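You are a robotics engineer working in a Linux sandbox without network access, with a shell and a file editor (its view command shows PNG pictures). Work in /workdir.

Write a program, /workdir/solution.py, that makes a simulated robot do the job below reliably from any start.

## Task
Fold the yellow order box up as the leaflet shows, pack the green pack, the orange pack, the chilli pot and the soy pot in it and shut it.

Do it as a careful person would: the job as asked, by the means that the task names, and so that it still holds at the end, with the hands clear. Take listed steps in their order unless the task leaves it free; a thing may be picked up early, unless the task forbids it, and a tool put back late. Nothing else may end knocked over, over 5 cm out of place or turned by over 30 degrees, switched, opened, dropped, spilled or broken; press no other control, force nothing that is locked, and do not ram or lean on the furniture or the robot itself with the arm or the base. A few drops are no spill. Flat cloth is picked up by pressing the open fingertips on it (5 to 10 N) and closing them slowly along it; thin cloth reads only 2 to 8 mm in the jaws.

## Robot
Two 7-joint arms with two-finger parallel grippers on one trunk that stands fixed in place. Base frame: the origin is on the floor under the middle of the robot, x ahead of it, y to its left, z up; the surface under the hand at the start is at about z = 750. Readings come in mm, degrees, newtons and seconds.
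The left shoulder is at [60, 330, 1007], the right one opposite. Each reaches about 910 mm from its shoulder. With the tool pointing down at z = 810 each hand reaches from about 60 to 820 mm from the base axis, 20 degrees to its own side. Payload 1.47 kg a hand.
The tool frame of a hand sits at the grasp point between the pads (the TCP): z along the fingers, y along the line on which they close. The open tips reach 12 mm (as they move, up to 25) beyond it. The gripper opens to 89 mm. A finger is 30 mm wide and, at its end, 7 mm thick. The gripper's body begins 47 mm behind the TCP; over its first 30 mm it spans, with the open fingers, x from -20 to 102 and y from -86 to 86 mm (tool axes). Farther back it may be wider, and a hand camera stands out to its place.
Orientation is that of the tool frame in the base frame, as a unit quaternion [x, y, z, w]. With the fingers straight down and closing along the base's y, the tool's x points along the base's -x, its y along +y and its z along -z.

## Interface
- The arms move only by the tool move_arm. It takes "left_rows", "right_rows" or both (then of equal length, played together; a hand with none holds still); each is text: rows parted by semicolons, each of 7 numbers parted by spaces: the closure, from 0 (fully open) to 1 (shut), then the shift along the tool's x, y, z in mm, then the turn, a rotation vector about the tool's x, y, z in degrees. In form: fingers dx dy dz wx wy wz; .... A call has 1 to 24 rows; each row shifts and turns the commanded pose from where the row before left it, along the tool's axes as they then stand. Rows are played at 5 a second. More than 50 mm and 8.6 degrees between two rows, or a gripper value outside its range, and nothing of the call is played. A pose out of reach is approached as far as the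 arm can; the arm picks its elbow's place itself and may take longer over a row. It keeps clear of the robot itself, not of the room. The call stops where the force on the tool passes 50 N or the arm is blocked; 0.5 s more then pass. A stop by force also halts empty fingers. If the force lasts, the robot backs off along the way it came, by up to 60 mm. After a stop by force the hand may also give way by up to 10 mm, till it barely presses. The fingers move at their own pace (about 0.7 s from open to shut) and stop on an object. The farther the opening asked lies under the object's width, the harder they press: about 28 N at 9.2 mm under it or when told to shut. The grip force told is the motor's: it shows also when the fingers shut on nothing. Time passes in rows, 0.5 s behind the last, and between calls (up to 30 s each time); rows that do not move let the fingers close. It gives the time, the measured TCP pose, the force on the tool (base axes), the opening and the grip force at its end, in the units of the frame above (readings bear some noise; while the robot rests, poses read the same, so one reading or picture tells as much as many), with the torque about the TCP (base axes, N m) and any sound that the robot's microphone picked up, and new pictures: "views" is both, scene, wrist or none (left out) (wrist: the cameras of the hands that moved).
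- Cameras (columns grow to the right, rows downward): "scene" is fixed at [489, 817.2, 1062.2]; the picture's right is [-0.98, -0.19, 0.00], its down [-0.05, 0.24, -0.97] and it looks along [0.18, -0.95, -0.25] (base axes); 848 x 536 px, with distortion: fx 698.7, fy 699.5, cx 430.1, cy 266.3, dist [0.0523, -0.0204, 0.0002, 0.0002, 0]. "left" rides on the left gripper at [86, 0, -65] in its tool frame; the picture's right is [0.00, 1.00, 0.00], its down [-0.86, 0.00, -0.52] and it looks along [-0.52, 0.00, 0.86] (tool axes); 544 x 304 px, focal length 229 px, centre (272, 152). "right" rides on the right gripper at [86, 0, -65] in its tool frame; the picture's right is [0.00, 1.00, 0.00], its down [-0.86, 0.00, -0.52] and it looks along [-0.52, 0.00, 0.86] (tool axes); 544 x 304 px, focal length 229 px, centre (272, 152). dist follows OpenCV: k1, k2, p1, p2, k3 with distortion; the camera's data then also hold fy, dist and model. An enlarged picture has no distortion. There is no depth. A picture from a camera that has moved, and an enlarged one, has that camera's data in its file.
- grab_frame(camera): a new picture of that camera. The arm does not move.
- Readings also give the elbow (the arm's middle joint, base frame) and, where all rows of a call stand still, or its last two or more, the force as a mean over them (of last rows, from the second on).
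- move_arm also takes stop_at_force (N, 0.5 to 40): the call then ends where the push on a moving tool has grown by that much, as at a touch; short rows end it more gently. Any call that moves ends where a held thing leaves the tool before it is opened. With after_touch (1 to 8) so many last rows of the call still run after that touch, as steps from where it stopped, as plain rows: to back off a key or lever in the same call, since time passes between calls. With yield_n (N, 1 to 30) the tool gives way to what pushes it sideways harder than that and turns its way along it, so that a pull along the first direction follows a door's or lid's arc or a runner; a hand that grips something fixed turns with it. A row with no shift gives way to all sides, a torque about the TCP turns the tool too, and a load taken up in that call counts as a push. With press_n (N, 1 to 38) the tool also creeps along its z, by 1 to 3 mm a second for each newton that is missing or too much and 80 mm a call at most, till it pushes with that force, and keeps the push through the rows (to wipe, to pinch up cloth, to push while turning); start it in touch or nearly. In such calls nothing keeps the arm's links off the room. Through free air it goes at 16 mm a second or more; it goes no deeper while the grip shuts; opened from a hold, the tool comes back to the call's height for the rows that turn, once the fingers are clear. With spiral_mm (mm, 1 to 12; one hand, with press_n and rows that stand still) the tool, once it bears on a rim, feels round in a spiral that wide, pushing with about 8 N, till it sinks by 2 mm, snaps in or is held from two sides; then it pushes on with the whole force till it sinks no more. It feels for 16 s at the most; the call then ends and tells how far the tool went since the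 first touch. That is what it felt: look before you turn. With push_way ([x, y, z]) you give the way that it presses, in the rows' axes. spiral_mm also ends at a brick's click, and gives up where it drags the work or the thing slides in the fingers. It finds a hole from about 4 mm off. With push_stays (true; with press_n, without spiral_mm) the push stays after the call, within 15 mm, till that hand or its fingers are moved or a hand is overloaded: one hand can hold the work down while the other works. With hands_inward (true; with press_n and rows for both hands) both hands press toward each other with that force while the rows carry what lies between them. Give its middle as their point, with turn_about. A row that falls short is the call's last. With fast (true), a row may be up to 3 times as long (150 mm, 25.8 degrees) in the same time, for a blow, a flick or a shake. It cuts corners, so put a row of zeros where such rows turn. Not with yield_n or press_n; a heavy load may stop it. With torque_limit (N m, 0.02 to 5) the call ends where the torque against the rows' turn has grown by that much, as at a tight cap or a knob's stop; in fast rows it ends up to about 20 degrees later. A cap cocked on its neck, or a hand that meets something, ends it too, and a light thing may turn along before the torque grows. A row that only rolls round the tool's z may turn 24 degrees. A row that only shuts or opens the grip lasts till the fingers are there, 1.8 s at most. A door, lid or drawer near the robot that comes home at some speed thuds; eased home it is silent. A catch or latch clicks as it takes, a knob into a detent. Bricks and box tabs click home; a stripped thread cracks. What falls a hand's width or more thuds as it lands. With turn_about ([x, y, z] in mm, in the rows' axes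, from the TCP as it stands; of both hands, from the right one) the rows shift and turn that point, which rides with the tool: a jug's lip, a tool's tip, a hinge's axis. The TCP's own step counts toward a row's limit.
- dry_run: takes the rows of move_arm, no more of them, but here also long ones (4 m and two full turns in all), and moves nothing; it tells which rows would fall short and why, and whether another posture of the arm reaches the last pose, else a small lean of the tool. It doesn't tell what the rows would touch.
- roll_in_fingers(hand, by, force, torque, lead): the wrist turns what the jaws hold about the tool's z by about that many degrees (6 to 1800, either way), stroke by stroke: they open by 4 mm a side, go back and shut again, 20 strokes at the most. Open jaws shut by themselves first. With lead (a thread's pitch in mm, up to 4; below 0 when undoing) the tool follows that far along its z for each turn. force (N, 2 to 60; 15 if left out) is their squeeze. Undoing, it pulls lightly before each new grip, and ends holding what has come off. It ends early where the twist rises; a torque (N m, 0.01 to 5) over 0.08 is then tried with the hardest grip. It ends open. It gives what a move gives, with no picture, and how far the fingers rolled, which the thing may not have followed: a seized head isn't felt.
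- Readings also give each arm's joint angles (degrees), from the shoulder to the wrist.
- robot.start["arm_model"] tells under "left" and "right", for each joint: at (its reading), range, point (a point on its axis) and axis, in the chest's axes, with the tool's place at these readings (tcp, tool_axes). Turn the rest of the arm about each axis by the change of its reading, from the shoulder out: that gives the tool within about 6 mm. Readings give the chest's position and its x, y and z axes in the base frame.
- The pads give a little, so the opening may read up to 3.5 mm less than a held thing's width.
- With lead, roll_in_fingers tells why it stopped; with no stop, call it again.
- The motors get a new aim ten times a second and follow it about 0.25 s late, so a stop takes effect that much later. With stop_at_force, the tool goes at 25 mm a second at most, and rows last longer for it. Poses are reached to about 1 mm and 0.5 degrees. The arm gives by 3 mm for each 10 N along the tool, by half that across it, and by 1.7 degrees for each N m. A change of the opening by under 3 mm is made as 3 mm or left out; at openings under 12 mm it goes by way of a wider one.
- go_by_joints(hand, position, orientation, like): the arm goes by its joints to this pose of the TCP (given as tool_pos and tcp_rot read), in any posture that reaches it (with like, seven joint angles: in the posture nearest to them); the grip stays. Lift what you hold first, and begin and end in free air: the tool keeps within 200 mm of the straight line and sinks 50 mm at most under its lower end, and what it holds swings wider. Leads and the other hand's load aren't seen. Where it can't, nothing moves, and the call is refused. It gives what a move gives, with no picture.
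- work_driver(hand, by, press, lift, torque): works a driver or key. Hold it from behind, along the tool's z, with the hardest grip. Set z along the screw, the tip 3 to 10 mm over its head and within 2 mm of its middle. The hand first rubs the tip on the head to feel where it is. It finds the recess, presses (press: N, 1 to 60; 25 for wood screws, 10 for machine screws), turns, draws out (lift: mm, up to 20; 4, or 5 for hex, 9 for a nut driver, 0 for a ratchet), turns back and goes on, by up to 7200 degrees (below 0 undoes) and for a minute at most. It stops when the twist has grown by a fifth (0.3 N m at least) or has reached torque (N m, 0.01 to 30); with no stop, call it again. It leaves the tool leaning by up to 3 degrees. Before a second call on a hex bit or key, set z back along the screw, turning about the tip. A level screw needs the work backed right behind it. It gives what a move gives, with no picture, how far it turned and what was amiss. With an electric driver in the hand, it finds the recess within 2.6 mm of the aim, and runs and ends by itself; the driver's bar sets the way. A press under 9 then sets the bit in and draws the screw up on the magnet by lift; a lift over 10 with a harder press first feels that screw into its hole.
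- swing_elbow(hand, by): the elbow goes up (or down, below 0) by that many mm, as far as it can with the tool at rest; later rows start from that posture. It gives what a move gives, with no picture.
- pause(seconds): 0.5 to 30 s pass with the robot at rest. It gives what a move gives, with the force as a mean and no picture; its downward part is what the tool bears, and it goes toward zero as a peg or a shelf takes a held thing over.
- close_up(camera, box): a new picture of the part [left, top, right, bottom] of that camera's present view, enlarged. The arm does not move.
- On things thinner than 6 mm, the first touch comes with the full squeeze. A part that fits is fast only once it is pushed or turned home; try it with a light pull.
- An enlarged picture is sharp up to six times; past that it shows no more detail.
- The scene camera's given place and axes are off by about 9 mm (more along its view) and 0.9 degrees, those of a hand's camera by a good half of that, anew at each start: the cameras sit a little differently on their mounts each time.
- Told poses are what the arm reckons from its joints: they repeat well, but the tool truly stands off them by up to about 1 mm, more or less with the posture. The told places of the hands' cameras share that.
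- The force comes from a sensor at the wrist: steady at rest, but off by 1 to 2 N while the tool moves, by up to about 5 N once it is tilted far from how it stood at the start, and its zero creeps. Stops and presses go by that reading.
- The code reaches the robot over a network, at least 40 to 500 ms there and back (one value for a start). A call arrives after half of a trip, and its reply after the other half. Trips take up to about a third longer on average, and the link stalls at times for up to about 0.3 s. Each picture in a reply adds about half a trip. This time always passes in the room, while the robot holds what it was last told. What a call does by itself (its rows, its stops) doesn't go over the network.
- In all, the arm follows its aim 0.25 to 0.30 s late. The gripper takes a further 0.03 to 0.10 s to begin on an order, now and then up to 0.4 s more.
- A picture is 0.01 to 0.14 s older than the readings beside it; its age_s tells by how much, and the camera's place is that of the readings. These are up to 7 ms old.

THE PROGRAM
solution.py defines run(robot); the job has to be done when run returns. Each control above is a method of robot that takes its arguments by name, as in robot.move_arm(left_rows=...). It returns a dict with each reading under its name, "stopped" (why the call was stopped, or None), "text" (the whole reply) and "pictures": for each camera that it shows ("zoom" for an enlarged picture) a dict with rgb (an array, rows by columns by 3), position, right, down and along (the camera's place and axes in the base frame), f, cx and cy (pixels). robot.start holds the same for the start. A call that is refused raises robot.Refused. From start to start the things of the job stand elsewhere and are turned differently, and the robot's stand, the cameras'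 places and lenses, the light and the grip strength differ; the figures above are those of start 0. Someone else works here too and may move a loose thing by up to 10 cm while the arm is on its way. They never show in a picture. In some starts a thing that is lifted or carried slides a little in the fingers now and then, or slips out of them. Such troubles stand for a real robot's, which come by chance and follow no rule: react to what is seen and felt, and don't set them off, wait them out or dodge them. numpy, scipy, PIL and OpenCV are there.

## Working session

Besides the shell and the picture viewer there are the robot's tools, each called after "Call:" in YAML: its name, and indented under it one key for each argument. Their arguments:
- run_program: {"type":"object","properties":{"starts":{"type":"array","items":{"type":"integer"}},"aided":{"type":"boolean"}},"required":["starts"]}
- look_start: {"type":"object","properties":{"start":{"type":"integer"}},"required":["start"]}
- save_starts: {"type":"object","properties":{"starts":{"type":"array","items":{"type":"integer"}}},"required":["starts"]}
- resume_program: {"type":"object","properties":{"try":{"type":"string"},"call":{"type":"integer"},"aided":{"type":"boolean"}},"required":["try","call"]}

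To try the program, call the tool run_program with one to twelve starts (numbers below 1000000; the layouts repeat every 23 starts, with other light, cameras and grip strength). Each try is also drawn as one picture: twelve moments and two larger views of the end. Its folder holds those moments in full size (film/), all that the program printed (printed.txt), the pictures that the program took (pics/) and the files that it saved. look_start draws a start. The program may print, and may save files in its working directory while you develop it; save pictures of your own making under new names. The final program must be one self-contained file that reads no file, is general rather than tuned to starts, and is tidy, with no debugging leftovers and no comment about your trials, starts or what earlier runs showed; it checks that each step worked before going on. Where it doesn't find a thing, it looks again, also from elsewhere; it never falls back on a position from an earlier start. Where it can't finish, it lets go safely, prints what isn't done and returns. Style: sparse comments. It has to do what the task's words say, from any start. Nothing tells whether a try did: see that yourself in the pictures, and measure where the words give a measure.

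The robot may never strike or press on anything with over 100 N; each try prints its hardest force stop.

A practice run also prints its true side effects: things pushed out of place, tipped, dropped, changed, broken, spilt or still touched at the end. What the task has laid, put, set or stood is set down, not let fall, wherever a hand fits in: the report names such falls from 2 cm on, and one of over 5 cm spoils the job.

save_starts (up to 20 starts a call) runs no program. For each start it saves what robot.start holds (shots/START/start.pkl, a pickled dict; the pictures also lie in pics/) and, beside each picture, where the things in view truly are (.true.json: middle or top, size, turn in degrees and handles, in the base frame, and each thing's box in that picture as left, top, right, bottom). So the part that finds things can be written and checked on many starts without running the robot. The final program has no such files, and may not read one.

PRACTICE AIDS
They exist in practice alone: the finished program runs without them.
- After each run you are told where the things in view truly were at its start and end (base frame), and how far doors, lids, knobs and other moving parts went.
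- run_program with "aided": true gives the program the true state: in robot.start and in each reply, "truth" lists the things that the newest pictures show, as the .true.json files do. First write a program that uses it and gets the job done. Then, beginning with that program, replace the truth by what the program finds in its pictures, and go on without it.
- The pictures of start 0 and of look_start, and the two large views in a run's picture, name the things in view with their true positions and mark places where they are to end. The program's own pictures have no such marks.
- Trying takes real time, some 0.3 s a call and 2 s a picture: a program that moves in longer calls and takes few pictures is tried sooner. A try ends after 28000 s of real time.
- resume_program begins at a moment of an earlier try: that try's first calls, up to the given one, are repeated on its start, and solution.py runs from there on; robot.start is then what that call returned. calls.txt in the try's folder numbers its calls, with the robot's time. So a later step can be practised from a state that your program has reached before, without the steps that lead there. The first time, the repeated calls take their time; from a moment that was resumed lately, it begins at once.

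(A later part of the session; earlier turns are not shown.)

```bash
cd /workdir && wc -l dev/lib.py dev/see.py dev/ops.py dev/job.py dev/dbg.py && ./S 039
```

```text
  283 dev/lib.py
  251 dev/see.py
  691 dev/ops.py
  136 dev/job.py
   78 dev/dbg.py
 1439 total
== 039_start17 472 DONE:   t 1097
   d d d d d bent 163/['162'] ears[80,80,76,74] lat22 lat20
   14 felt [441.4 -89.8 751.2] [0  J 0,0,68,101 7,-3,31,14 Ry -491 z 1301 1257 t 36
== 039_start18 435 DONE:   t 1072
   d d d d bent 163/['161'] ears[82,82,76,76] lat20 lat20
   12 felt [ 576.4 -154.9  752. ]  J 0,0,71,97 8,-6,40,3 Ry -472 z 1281 1235 t 34
== 039_start20 414 end:    t 978
   d d d bent 162/['161'] ears[82,80,76,76] lat21 lat21
   353 carried False:  | box [-1 -1  0] -1
   365 spot chilli pot 0.58 at [444.  37.] e [-1. -7.]  tilt 79 z 799
   377 spot chilli pot 0.57 at [442.  36.] e [-3. -7.]  tilt 79 z 798
   389 spot chilli pot 0.60 at [443.  35.] e [-3. -7.]  tilt 79 z 798
   401 spot chilli pot 0.59 at [444.  35.] e [-4. -6.]  tilt 79 z 799
   413 spot chilli pot 0.59 at [445.  35.] e [-3. -6.]  tilt 79 z 799
   FAILED Failed('the chilli pot did not come to lie in its place')
== 039_start22 461 DONE:   t 1075
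   d d d bent 163/['162'] ears[82,80,76,74] lat22 lat20
   12 felt [466.4  -7.9 751.5] [   J 3,0,68,92 9,-6,37,23 Ry -447 z 1304 1247 t 33
== 039_start25 445 DONE:   t 1094
   d d bent 162/['160'] ears[82,82,78,76] lat20 lat21
   12 felt [583.8  14.6 751.2] [-  J -6,0,70,88 12,-11,50,20 Ry -466 z 1290 1180 t 34
   97 spot green pack 0.63 at [561. 388.] e [-15.  -7.] -89 tilt 0 z 764
== 039_start3 417 end:    t 942
   d d d bent 162/['161'] ears[82,80,76,74] lat21 lat20
   12 felt [481.1   2.4 751.7] [-  J -6,0,68,91 11,-8,39,23 Ry -420 z 1303 1238 t 33
   383 carried False:  | box [ 1 -1  0] -0
   FAILED Failed('not found: the soy pot')
== 039_start35 429 DONE:   t 1040
   d d bent 164/['165'] ears[84,80,78,76] lat21 lat21
== 039_start37 404 DONE:    t 972
   d bent 163/['162'] ears[80,82,76,74] lat23 lat21
```

```bash
cd /workdir && cat dev/lib.py dev/job.py dev/dbg.py
```

```text
import re

import numpy as np
import cv2
from scipy.optimize import least_squares
from scipy.spatial.transform import Rotation as Rot

LEFT, RIGHT = -1, 1
NAME = {LEFT: 'left', RIGHT: 'right'}
FULL = 88.8
TABLE_Z = 750
STAND_FRONT = 180
WORK_X = 485


class Failed(Exception):
    pass


def turn(v):
    return cv2.Rodrigues(np.radians(np.asarray(v, float)))[0]


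def turn_of(R):
    return Rot.from_matrix(R).as_rotvec(degrees=True)


def sind(a):
    return np.sin(np.radians(a))


def cosd(a):
    return np.cos(np.radians(a))


def wrap(a):
    return (a + 180) % 360 - 180


# ---------------------------------------------------------------- the blank
# Box frame: origin on the table under the middle of the floor, x to the right, y toward the lid.

CARD = 2.0
HALF_X, HALF_Y, WALL = 98.3, 58.4, 57.0


def blank_panels():
    """name: (parent, point on the crease, axis of the crease, outline as it lies flat)"""
    def both(half):
        return half + [(-x, y) for x, y in reversed(half)]
    corner = [(62 + 24 * cosd(a), 258.5 + 24 * sind(a)) for a in (0, 22.5, 45, 67.5, 90)]
    panels = {
        'floor': (None, (0, 0), (1, 0), both([(98.3, -58.4), (98.3, 58.4)])),
        'front': ('floor', (0, -58.4), (-1, 0), both([(96.8, -115.4), (96.8, -58.4)])),
        'back': ('floor', (0, 58.4), (1, 0), both([(96.0, 58.4), (96.0, 115.2)])),
        'lid': ('back', (0, 115.2), (1, 0), both([(90.5, 115.2), (90.5, 230.3)])),
        'tuck': ('lid', (0, 230.3), (1, 0), both([(86, 230.3)] + corner)),
    }
    ear = [(96, 60.6), (147, 60.6), (151.3, 64.5), (151.3, 98.5), (126, 112), (96, 114)]
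    wing = [(90, 117.5), (97, 118.7), (105, 122), (114, 129), (126, 145), (139.3, 167.5), (139.3, 208.5), (90, 226)]
    for s in (LEFT, RIGHT):
        for name, parent, x, shape in (
                ('front ear', 'front', 96, [(x, -y) for x, y in reversed(ear)]),
                ('back ear', 'back', 96, ear),
                ('wing', 'lid', 90, wing),
                ('outer', 'floor', 98.3, [(98.3, -60), (155.3, -60), (155.3, 60), (98.3, 60)]),
                ('top', ('outer', s), 155.3, [(155.3, -57), (160, -57), (160, 57), (155.3, 57)]),
                ('inner', ('top', s), 160, [(160, -56.5), (217, -53.5), (217, 53.5), (160, 56.5)])):
            outline = [(s * u, y) for u, y in shape]
            panels[name, s] = (parent, (s * x, 0), (0, -s), outline[::s])
    return panels


def along_outline(outline, step=7):
    points, directions = [], []
    for a, b in zip(outline, outline[1:] + outline[:1]):
        a, way = np.array([*a, 0]), np.array([*np.subtract(b, a), 0])
        n = max(1, round(np.linalg.norm(way) / step))
        points += [a + way * (k + 0.5) / n for k in range(n)]
        directions += [way / np.linalg.norm(way)] * n
    return np.array(points), np.array(directions)


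PANELS = blank_panels()
EDGES = {name: along_outline(panel[3]) for name, panel in PANELS.items()}
RIM = np.vstack([points for points, _ in EDGES.values()])

# name: (width, colour)
ITEMS = {'green pack': (50, (55, 130, 50)), 'orange pack': (50, (215, 105, 25)),
         'chilli pot': (40, (170, 35, 28)), 'soy pot': (40, (35, 25, 20))}
ITEM_TOP = 29


def pairs(*names):
    return [(name, s) for name in names for s in NAME]


# ---------------------------------------------------------------- the arms

def reach(gap):
    """How far the fingertips stand beyond the TCP at this opening."""
    return np.sqrt(55 ** 2 - (gap / 2 - 8) ** 2) - 29.7


class Pose:
    """Opening, point midway between the fingertips, and tool axes."""

    def __init__(self, gap, tip, R):
        self.gap, self.tip, self.R = gap, np.array(tip, float), R

    @property
    def tcp(self):
        return self.tip - self.R[:, 2] * reach(self.gap)

    def moved(self, by=(0, 0, 0), gap=None):
        return Pose(self.gap if gap is None else gap, self.tip + by, self.R)

    def toward(self, other, t):
        return Pose(self.gap + t * (other.gap - self.gap), self.tip + t * (other.tip - self.tip),
                    self.R @ turn(t * turn_of(self.R.T @ other.R)))


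class Place:
    """A frame lying on the table; yaw is that of its x axis."""

    def __init__(self, x, y, z, yaw):
        self.origin, self.yaw, self.R = np.array([x, y, z], float), yaw, turn([0, 0, yaw])

    def toward(self, other, t):
        return Place(*self.origin + t * (other.origin - self.origin), self.yaw + t * wrap(other.yaw - self.yaw))

    def world(self, p):
        return np.asarray(p, float) @ self.R.T + self.origin

    def local(self, p):
        return (np.asarray(p, float) - self.origin) @ self.R

    def pose(self, s, u, y, z, gap=0, cam=0, out=0, back=0, at=(0, 0)):
        """Hand pose for side s, with u = s * x. The camera points cam degrees outward from +y; the hand leans
        outward and toward +y. The point placed is `at`: (toward the camera, outward at cam = 0) from the tips' middle."""
        x = np.array([s * sind(cam), cosd(cam), 0])
        down = np.array([0, 0, -1.0])
        R = self.R @ turn([-back, s * out, 0]) @ np.column_stack([x, np.cross(down, x), down])
        return Pose(gap, self.world([s * u, y, z]) - R @ [at[0], s * at[1], 0], R)


FORWARD = np.diag([1.0, -1.0, -1.0])


def lean_and_heading(R):
    """Splits tool axes into a lean from the vertical (rotation vector) and the camera's heading."""
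    axis = np.cross([0, 0, -1], R[:, 2])
    size = np.linalg.norm(axis)
    lean = axis / max(size, 1e-9) * np.degrees(np.arctan2(size, -R[2, 2]))
    x = turn(-lean) @ R[:, 0]
    return lean, np.degrees(np.arctan2(x[1], x[0]))


def bearing(s, pose):
    """Heading from the shoulder to the wrist."""
    x, y, _ = pose.tcp - 247 * pose.R[:, 2]
    return np.degrees(np.arctan2(y + 330 * s, x - 60))


def in_reach(s, pose):
    """The pose, drawn toward the shoulder if the arm would be stretched there."""
    x, y, z = pose.tcp - 247 * pose.R[:, 2] - [60, -330 * s, 1007]
    share = min(1, np.sqrt(690 ** 2 - z ** 2) / np.hypot(x, y))
    return pose.moved([(share - 1) * x, (share - 1) * y, 0])


class Arms:
    def __init__(self, robot):
        self.robot, self.now, self.clicks = robot, dict(robot.start), 0
        self.aim = {s: self.measured(s) for s in NAME}

    def read(self, s, what):
        return np.array(self.now[NAME[s] + '_' + what], float)

    def measured(self, s, gap=None):
        gap = min(float(self.read(s, 'opening')), FULL) if gap is None else gap
        R = Rot.from_quat(self.read(s, 'tcp_rot')).as_matrix()
        return Pose(gap, self.read(s, 'tool_pos') + R[:, 2] * reach(gap), R)

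    def rows(self, s, poses):
        last, rows = self.aim[s], []
        for p in poses:
            row = [np.clip(1 - p.gap / FULL, 0, 1), *last.R.T @ (p.tcp - last.tcp), *turn_of(last.R.T @ p.R)]
            rows.append(' '.join('%.4f' % v for v in row))
            last = p
        return '; '.join(rows)

    def sample(self, s, keys, step):
        """Row poses along straight legs through the key poses."""
        last, poses = self.aim[s], []
        for key in keys:
            spin = np.linalg.norm(turn_of(last.R.T @ key.R)) / 8.3
            n = max(np.linalg.norm(key.tcp - last.tcp) / step, spin, abs(key.gap - last.gap) / max(step, 10))
            n = max(1, int(np.ceil(n - 1e-6)))
            poses += [last.toward(key, k / n) for k in range(1, n + 1)]
            last = key
        return poses

    def swing(self, s, a, b):
        """Key poses from a to b. The hand comes upright on the way, which keeps the wrist clear of its
        stretched posture, and rolls the way round that its last joint allows."""
        (lean_a, head_a), (lean_b, head_b) = lean_and_heading(a.R), lean_and_heading(b.R)
        q = self.read(s, 'joint angles')
        near = bearing(s, a) - s * (q[6] + q[4] * cosd(q[5] / 2))
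        head_a = near + wrap(head_a - near)
        head_b = bearing(s, b) + wrap(head_b - bearing(s, b))
        direct = np.linalg.norm(lean_b - lean_a) < 25 and abs(head_b - head_a) < 45
        keys = []
        for t in np.arange(1, 10) / 9:
            lean = lean_a + t * (lean_b - lean_a) if direct else max(0, 1 - 3 * t) * lean_a + max(0, 3 * t - 2) * lean_b
            head = head_a + (head_b - head_a) * np.clip(1.8 * t - 0.4, 0, 1)
            keys.append(Pose(a.gap + t * (b.gap - a.gap), a.tip + t * (b.tip - a.tip), turn(lean) @ turn([0, 0, head]) @ FORWARD))
        return keys

    def sync(self, s):
        """In free air the aim is set to the measured pose, so that errors do not add up."""
        off = np.linalg.norm(self.measured(s).tcp - self.aim[s].tcp)
        self.aim[s] = self.measured(s, self.aim[s].gap)
        if off > 15:
            raise Failed('the %s arm fell short by %d mm' % (NAME[s], off))

    def posture(self, s, pose, twist):
        """Joint angles for the pose with the upper arm twisted that far; 0 has the elbow in line with the wrist."""
        model = self.robot.start['arm_model'][NAME[s]]
        def misses(rest):
            R, t = np.eye(3), np.array(self.robot.start['chest position'], float)
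            for angle, point, axis in zip(np.insert(rest, 2, twist) - model['at'], model['point'], model['axis']):
                fold = turn(np.multiply(axis, angle))
                R, t = R @ fold, t + R @ (point - fold @ point)
            return np.r_[R @ model['tcp'] + t - pose.tcp, 5 * turn_of(model['tool_axes'] @ R.T @ pose.R)]
        ahead = bearing(s, pose)
        rest = least_squares(misses, [s * ahead, 0, 110, 0, 70, s * wrap(ahead - lean_and_heading(pose.R)[1])]).x
        return np.insert(rest, 2, twist).tolist()

    def jump(self, s, pose, twist=0):
        """Goes by the joints; on straight rows the elbow drifts, and can draw the wrist into its stretched posture."""
        self.now.update(self.robot.go_by_joints(hand=NAME[s], position=pose.tcp.tolist(), like=self.posture(s, pose, twist),
                                                orientation=Rot.from_matrix(pose.R).as_quat().tolist()))
        self.aim[s] = pose
        self.sync(s)

    def straighten(self, s):
        """Brings the elbow back in line. An upright upper arm has no side to swing it to, so the hand steps out or in."""
        (_, tilt, twist, *_), pose = self.read(s, 'joint angles'), self.aim[s]
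        if abs(twist) > 10:
            self.jump(s, pose.moved(turn([0, 0, bearing(s, pose)])[:, 0] * np.copysign(80, tilt) * (abs(tilt) < 14)))
            self.move({s: [pose] * 2})
            self.sync(s)

    def move(self, ways, step=40, carrying=False, **options):
        """Takes each hand in `ways` through its key poses; returns why it stopped early, or None."""
        plans = {s: self.sample(s, keys if isinstance(keys, list) else [keys], step) for s, keys in ways.items()}
        n = max(map(len, plans.values()))
        plans = {s: p + p[-1:] * (n - len(p)) for s, p in plans.items()}
        while any(plans.values()):
            part = {s: p[:24] for s, p in plans.items()}
            reply = self.robot.move_arm(**{NAME[s] + '_rows': self.rows(s, p) for s, p in part.items()}, **options)
            self.now.update(reply)
            self.clicks += str(reply.get('heard')).count('click')
            short = re.search(r'out of reach.*', reply['text'])
            stop = reply['stopped'] or short and short.group()
            if not stop:
                self.aim.update({s: p[-1] for s, p in part.items()})
                plans = {s: p[24:] for s, p in plans.items()}
                continue
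            row = re.search(r'row (\d+)', stop)
            row = min(int(row.group(1)) if row else 24, min(map(len, part.values()))) - 1
            pressing = {s: p for s, p in self.aim.items() if s not in part and np.linalg.norm(self.measured(s).tcp - p.tcp) > 2}
            self.aim = {s: self.measured(s, part[s][row].gap if s in part else p.gap) for s, p in self.aim.items()}
            slightly_short = 'stretched' in stop or re.search(r'short by \d\.\d+ mm and \d\.', stop)
            if slightly_short and all(len(p) > row + 1 for p in plans.values()):
                row += 1
            # Card that comes away from a pushing finger is also reported as a lost load.
            elif carrying or 'left the tool' not in stop:
                return stop
            rest = {s: p[row:] for s, p in plans.items()}
            return (pressing and self.move(pressing, 4)) or self.move(rest, max(step, 45), carrying, **options)
        return None


class Job(Closing):
    def get_bearings(self):
        start = self.robot.start
        views = [View(s, start['pictures'][NAME[s]], self.arms.aim, self.mounts[s]) for s in NAME]
        self.box = find_blank(views, TABLE_Z)
        self.park()
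        self.box = find_blank(self.look(), TABLE_Z)
        for _ in range(3):
            felt = self.box
            self.feel_table()
            if self.calibrate() and np.linalg.norm(self.box.origin - felt.origin) < 45:
                self.search([name for name in ITEMS if not self.spot(name, self.views[2:4])])
                return
        raise Failed('the flat blank was not recognised')

    def set_up(self):
        self.edge = self.feel_edge()
        self.mark('edge %s %.1f' % (self.edge.origin.round(1), self.edge.yaw))
        self.goal = self.choose_place(self.edge)
        self.park()
        for _ in range(3):
            if not self.clear_way(self.goal):
                break
            self.search(list(ITEMS))
        self.survey()
        self.align(self.goal)

    def raise_walls(self):
        ears = pairs('back ear')
        for _ in range(3):
            self.attempt(self.start_back_crease)
            self.survey({'back': 22}, ['back'])
            if self.angles['back'] > 13:
                break
        else:
            raise Failed("the back wall's crease did not take")
        for _ in range(3):
            self.attempt(self.raise_front)
            self.survey({'front': 65}, ['front', 'back'], [LEFT])
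            if self.angles['front'] > 48:
                break
        else:
            raise Failed('the front wall does not stay up')
        self.let_go(RIGHT)
        for _ in range(3):
            self.attempt(self.raise_back)
            self.survey({'back': 95, **dict.fromkeys(ears, -25)}, ['front', 'back'] + ears)
            if self.angles['back'] > 68:
                break
        else:
            raise Failed('the back wall does not stay up')
        for _ in range(3):
            if self.box.origin[0] < WORK_X - 15:
                self.attempt(self.slide_back, WORK_X - self.box.origin[0])
                self.survey({}, ['front', 'back'] + ears)

    def turn_ears_in(self):
        ears = pairs('front ear', 'back ear')
        for to in (156, 162, 168):
            for s in NAME:
                self.attempt(self.fold_ears, s, to)
            self.survey({'front': 55, 'back': 85, **dict.fromkeys(ears, 80)}, ['front', 'back'] + ears)
            self.angles.update({ear: flap_angle(self.views, self.box, self.angles, ear) for ear in ears if self.angles[ear] > 40})
            self.mark('ears %s' % [round(self.angles[ear]) for ear in ears])
            if min(self.angles[ear] for ear in ears) >= EAR_IN:
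                return
        if min(self.angles[ear] for ear in ears) < EAR_IN - 12:
            raise Failed('an ear does not stay in')

    def finish_tray(self):
        self.roll_walls()
        upright = ['front', 'back'] + pairs('front ear', 'back ear', 'outer', 'top', 'inner')
        self.survey(dict.fromkeys(upright, 90), pairs('outer'))
        if min(self.angles[wall] for wall in pairs('outer')) < 78:
            raise Failed('a side wall does not stay up')
        self.angles.update(dict.fromkeys(upright, 90))

    def fill(self):
        s = self.side('green pack')
        self.pack('green pack', 42 * s, 4)
        self.pack('orange pack', -42 * s, 4)
        self.spread()
        self.pack('chilli pot', 0, 28)
        self.pack('soy pot', 0, -19)
        for _ in range(3):
            self.attempt(self.gather)
            self.survey()
            if not all([self.seen_in_box(name) for name in ITEMS]):
                raise Failed('not all four things are seen in the box')
            if max(abs(self.seat(name)[0]) for name in ITEMS) < 52:
                return

    def fold_lid_flaps(self):
        for _ in range(3):
            pinched = self.attempt(self.fold_flaps)
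            self.survey({}, ['lid', 'tuck'] if 'tuck' in self.angles else ['lid'])
            if pinched and self.angles['tuck'] > 50:
                return
        raise Failed("the lid's flaps do not stay folded")

    def shut(self):
        for force in (6, 14, 22):
            self.attempt(self.lower_lid)
            self.attempt(self.press_lid, force)
            self.survey({'lid': 90, 'tuck': 90}, ['lid'])
            if self.angles['lid'] > 82:
                return
        raise Failed('the lid does not stay shut')

    def steps(self):
        return [('finding the blank and the things to pack', self.get_bearings),
                ("laying the blank at the table's edge", self.set_up),
                ('raising the front and back walls', self.raise_walls),
                ('turning the ears in', self.turn_ears_in),
                ('rolling the side walls in', self.finish_tray),
                ('packing', self.fill),
                ("folding the lid's flaps", self.fold_lid_flaps),
                ('shutting the lid', self.shut)]


def run(robot):
    job = Job(robot)
    steps = job.steps()
    try:
        while steps:
            steps[0][1]()
            steps.pop(0)
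        print('The box is folded, packed and shut.')
    except (Failed, robot.Refused) as trouble:
        print('Stopped: %s. Not done: %s.' % (trouble, '; '.join(name for name, _ in steps)))
        try:
            job.retreat()
        except (Failed, robot.Refused) as trouble:
            print('The hands could not draw back:', trouble)


def short(k): return k.replace('yellow order box ', '').replace('left ', 'L').replace('right ', 'R').replace(' wall', '').replace(' flap', '').replace('lid wing', 'wing').replace('front ear', 'fe').replace('back ear', 'be').replace('wall ', '')
def sh(k): return k if isinstance(k, str) else NAME[k[1]][0].upper() + {'front ear': 'fe', 'back ear': 'be'}.get(k[0], k[0])
import sys, pickle, base64, traceback
LOG = None
def say(*a): print(*a, file=LOG, flush=True)
class Count:
    def __init__(s, r, n): s.r, s.n, s.start, s.T, s.elbow = r, n, r.start, {}, []
    def __getattr__(s, k):
        f = getattr(s.r, k)
        if k == 'Refused': return f
        def g(**a):
            r = f(**a); s.n += 1
            s.T.update({t['name']: t for t in r.get('truth') or []})
            if 'left_elbow' in r: s.elbow.append([*r['left_elbow'], *r['right_elbow']])
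            if r.get('heard'): say('SOUND', s.n, r['heard'])
            if r.get('stopped') and ('as much as' not in r['stopped'] or a.get('stop_at_force', 0) > 10): say('STOP', s.n, r['stopped'][:70])
            for l in r.get('text', '').split('\n'):
                if any(w in l for w in ('short', 'reach', 'limit ')): say('NOTE', s.n, l[:200])
            return r
        return g
STATE = None
FIRST = 0
class Dev(Job):
    ang = {}
    def __init__(self, robot):
        st = pickle.loads(base64.b64decode(STATE)) if STATE else None
        self.aided = 'truth' in robot.start
        super().__init__(Count(robot, st['n'] if st else 0))
        if st:
            self.arms.aim = {h: Pose(*v) for h, v in st['aim'].items()}; self.box = Place(*st['box']); Dev.ang = st['ang']
            self.items = {k: Place(*v) for k, v in st['items'].items()}; self.mounts, self.angles = st['mounts'], st['angles']
            if st['goal']: self.goal = Place(*st['goal'])
    def look(self, hands=NAME):
        V = super().look(hands); R = self.robot
        pics = {NAME[v.s]: {**v.picture, 'rgb': cv2.imencode('.jpg', v.picture['rgb'], [1, 97])[1]} for v in V}
        pickle.dump(dict(pics=pics, T=R.T, box=(*self.box.origin, self.box.yaw), now={k: v for k, v in self.arms.now.items() if k[:4] in ('left', 'righ')}, angles=self.angles, mounts=self.mounts), open('shot%03d.pkl' % R.n, 'wb'))
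        return V
    def mark(self, tag, data=None):
        R = self.robot
        if self.aided and data is None: R.grab_frame(camera='scene')
        T = R.T; t = T.get('yellow order box')
        if tag == 'spot':
            n, sc, p = data; t = T.get(n)
            e = (p.origin[:2] - t['centre'][:2]).round() if t else ''
            return say(R.n, 'spot', n, '%.2f' % sc, 'at', p.origin[:2].round(), 'e', e, round(wrap(p.yaw - t['yaw'])) if t and 'pack' in n else '', 'tilt %d z %d' % (t.get('tilt', 0), t['centre'][2]) if t else '')
        A = {short(k): round(v['now']) for k, v in T.items() if 'now' in v}
        box = self.box
        if tag == 'SURVEY':
            box, ang = data.model()
            tag += ' q %.2f at %s %.0f ' % (data.quality, box.origin[:2].round(), box.yaw) + ' '.join('%s %d/%s' % (sh(k), ang[k], A.get(sh(k), '?')) for k in data.creases)
        ch = {k: v for k, v in A.items() if abs(v - self.ang.get(k, 0)) > 1}; Dev.ang = {**self.ang, **ch}
        s = f"{tag}: {' '.join('%s=%d' % i for i in ch.items())} | " + (f"box {np.round(box.local(t['centre']) - [0, 0, 1]).astype(int)} {wrap(t['yaw'] - box.yaw):.0f}" + (f" tilt {t['tilt']:.0f}" if t['tilt'] > .5 else '') if t else '')
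        for h in NAME:
            F = self.box.R.T @ self.arms.read(h, 'force')
            if np.linalg.norm(F) > 1.5: s += f" {NAME[h][0]}F{np.round(F).astype(int)}"
        pl = lambda p: (*p.origin, p.yaw)
        st = dict(n=R.n, aim={h: (p.gap, p.tip, p.R) for h, p in self.arms.aim.items()}, box=pl(box), ang=Dev.ang, items={k: pl(p) for k, p in self.items.items()},
                  mounts=self.mounts, angles=data.model()[1] if data else self.angles, goal=pl(self.goal) if hasattr(self, 'goal') else None)
        open('states.txt', 'a').write(f"{R.n} {base64.b64encode(pickle.dumps(st)).decode()}\n")
        E = np.array(R.elbow or [[0] * 6]); R.elbow = R.elbow[-1:]
        say(R.n, s, '| J', *['%d,%d,%d,%d' % tuple(self.arms.read(h, 'joint angles')[[2, 4, 5, 6]]) for h in NAME], 'Ry %d z %d %d' % (E[:, 4].min(), E[:, 2].min(), E[:, 5].min()), 't', round(self.arms.now['clock']))
    def steps(self):
        def logged(name, f):
            def g():
                say('##', name)
                try: f()
                except Exception as e:
                    say('FAILED', repr(e), '' if isinstance(e, Failed) else traceback.format_exc()); self.mark('end'); raise
            return name, g
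        return [logged(*s) for s in super().steps()[FIRST:]] + [('', lambda: self.mark('DONE'))]
Job = Dev
plain_run = run
def run(robot):
    global LOG
    LOG = open('log.txt', 'w')
    plain_run(robot)
```

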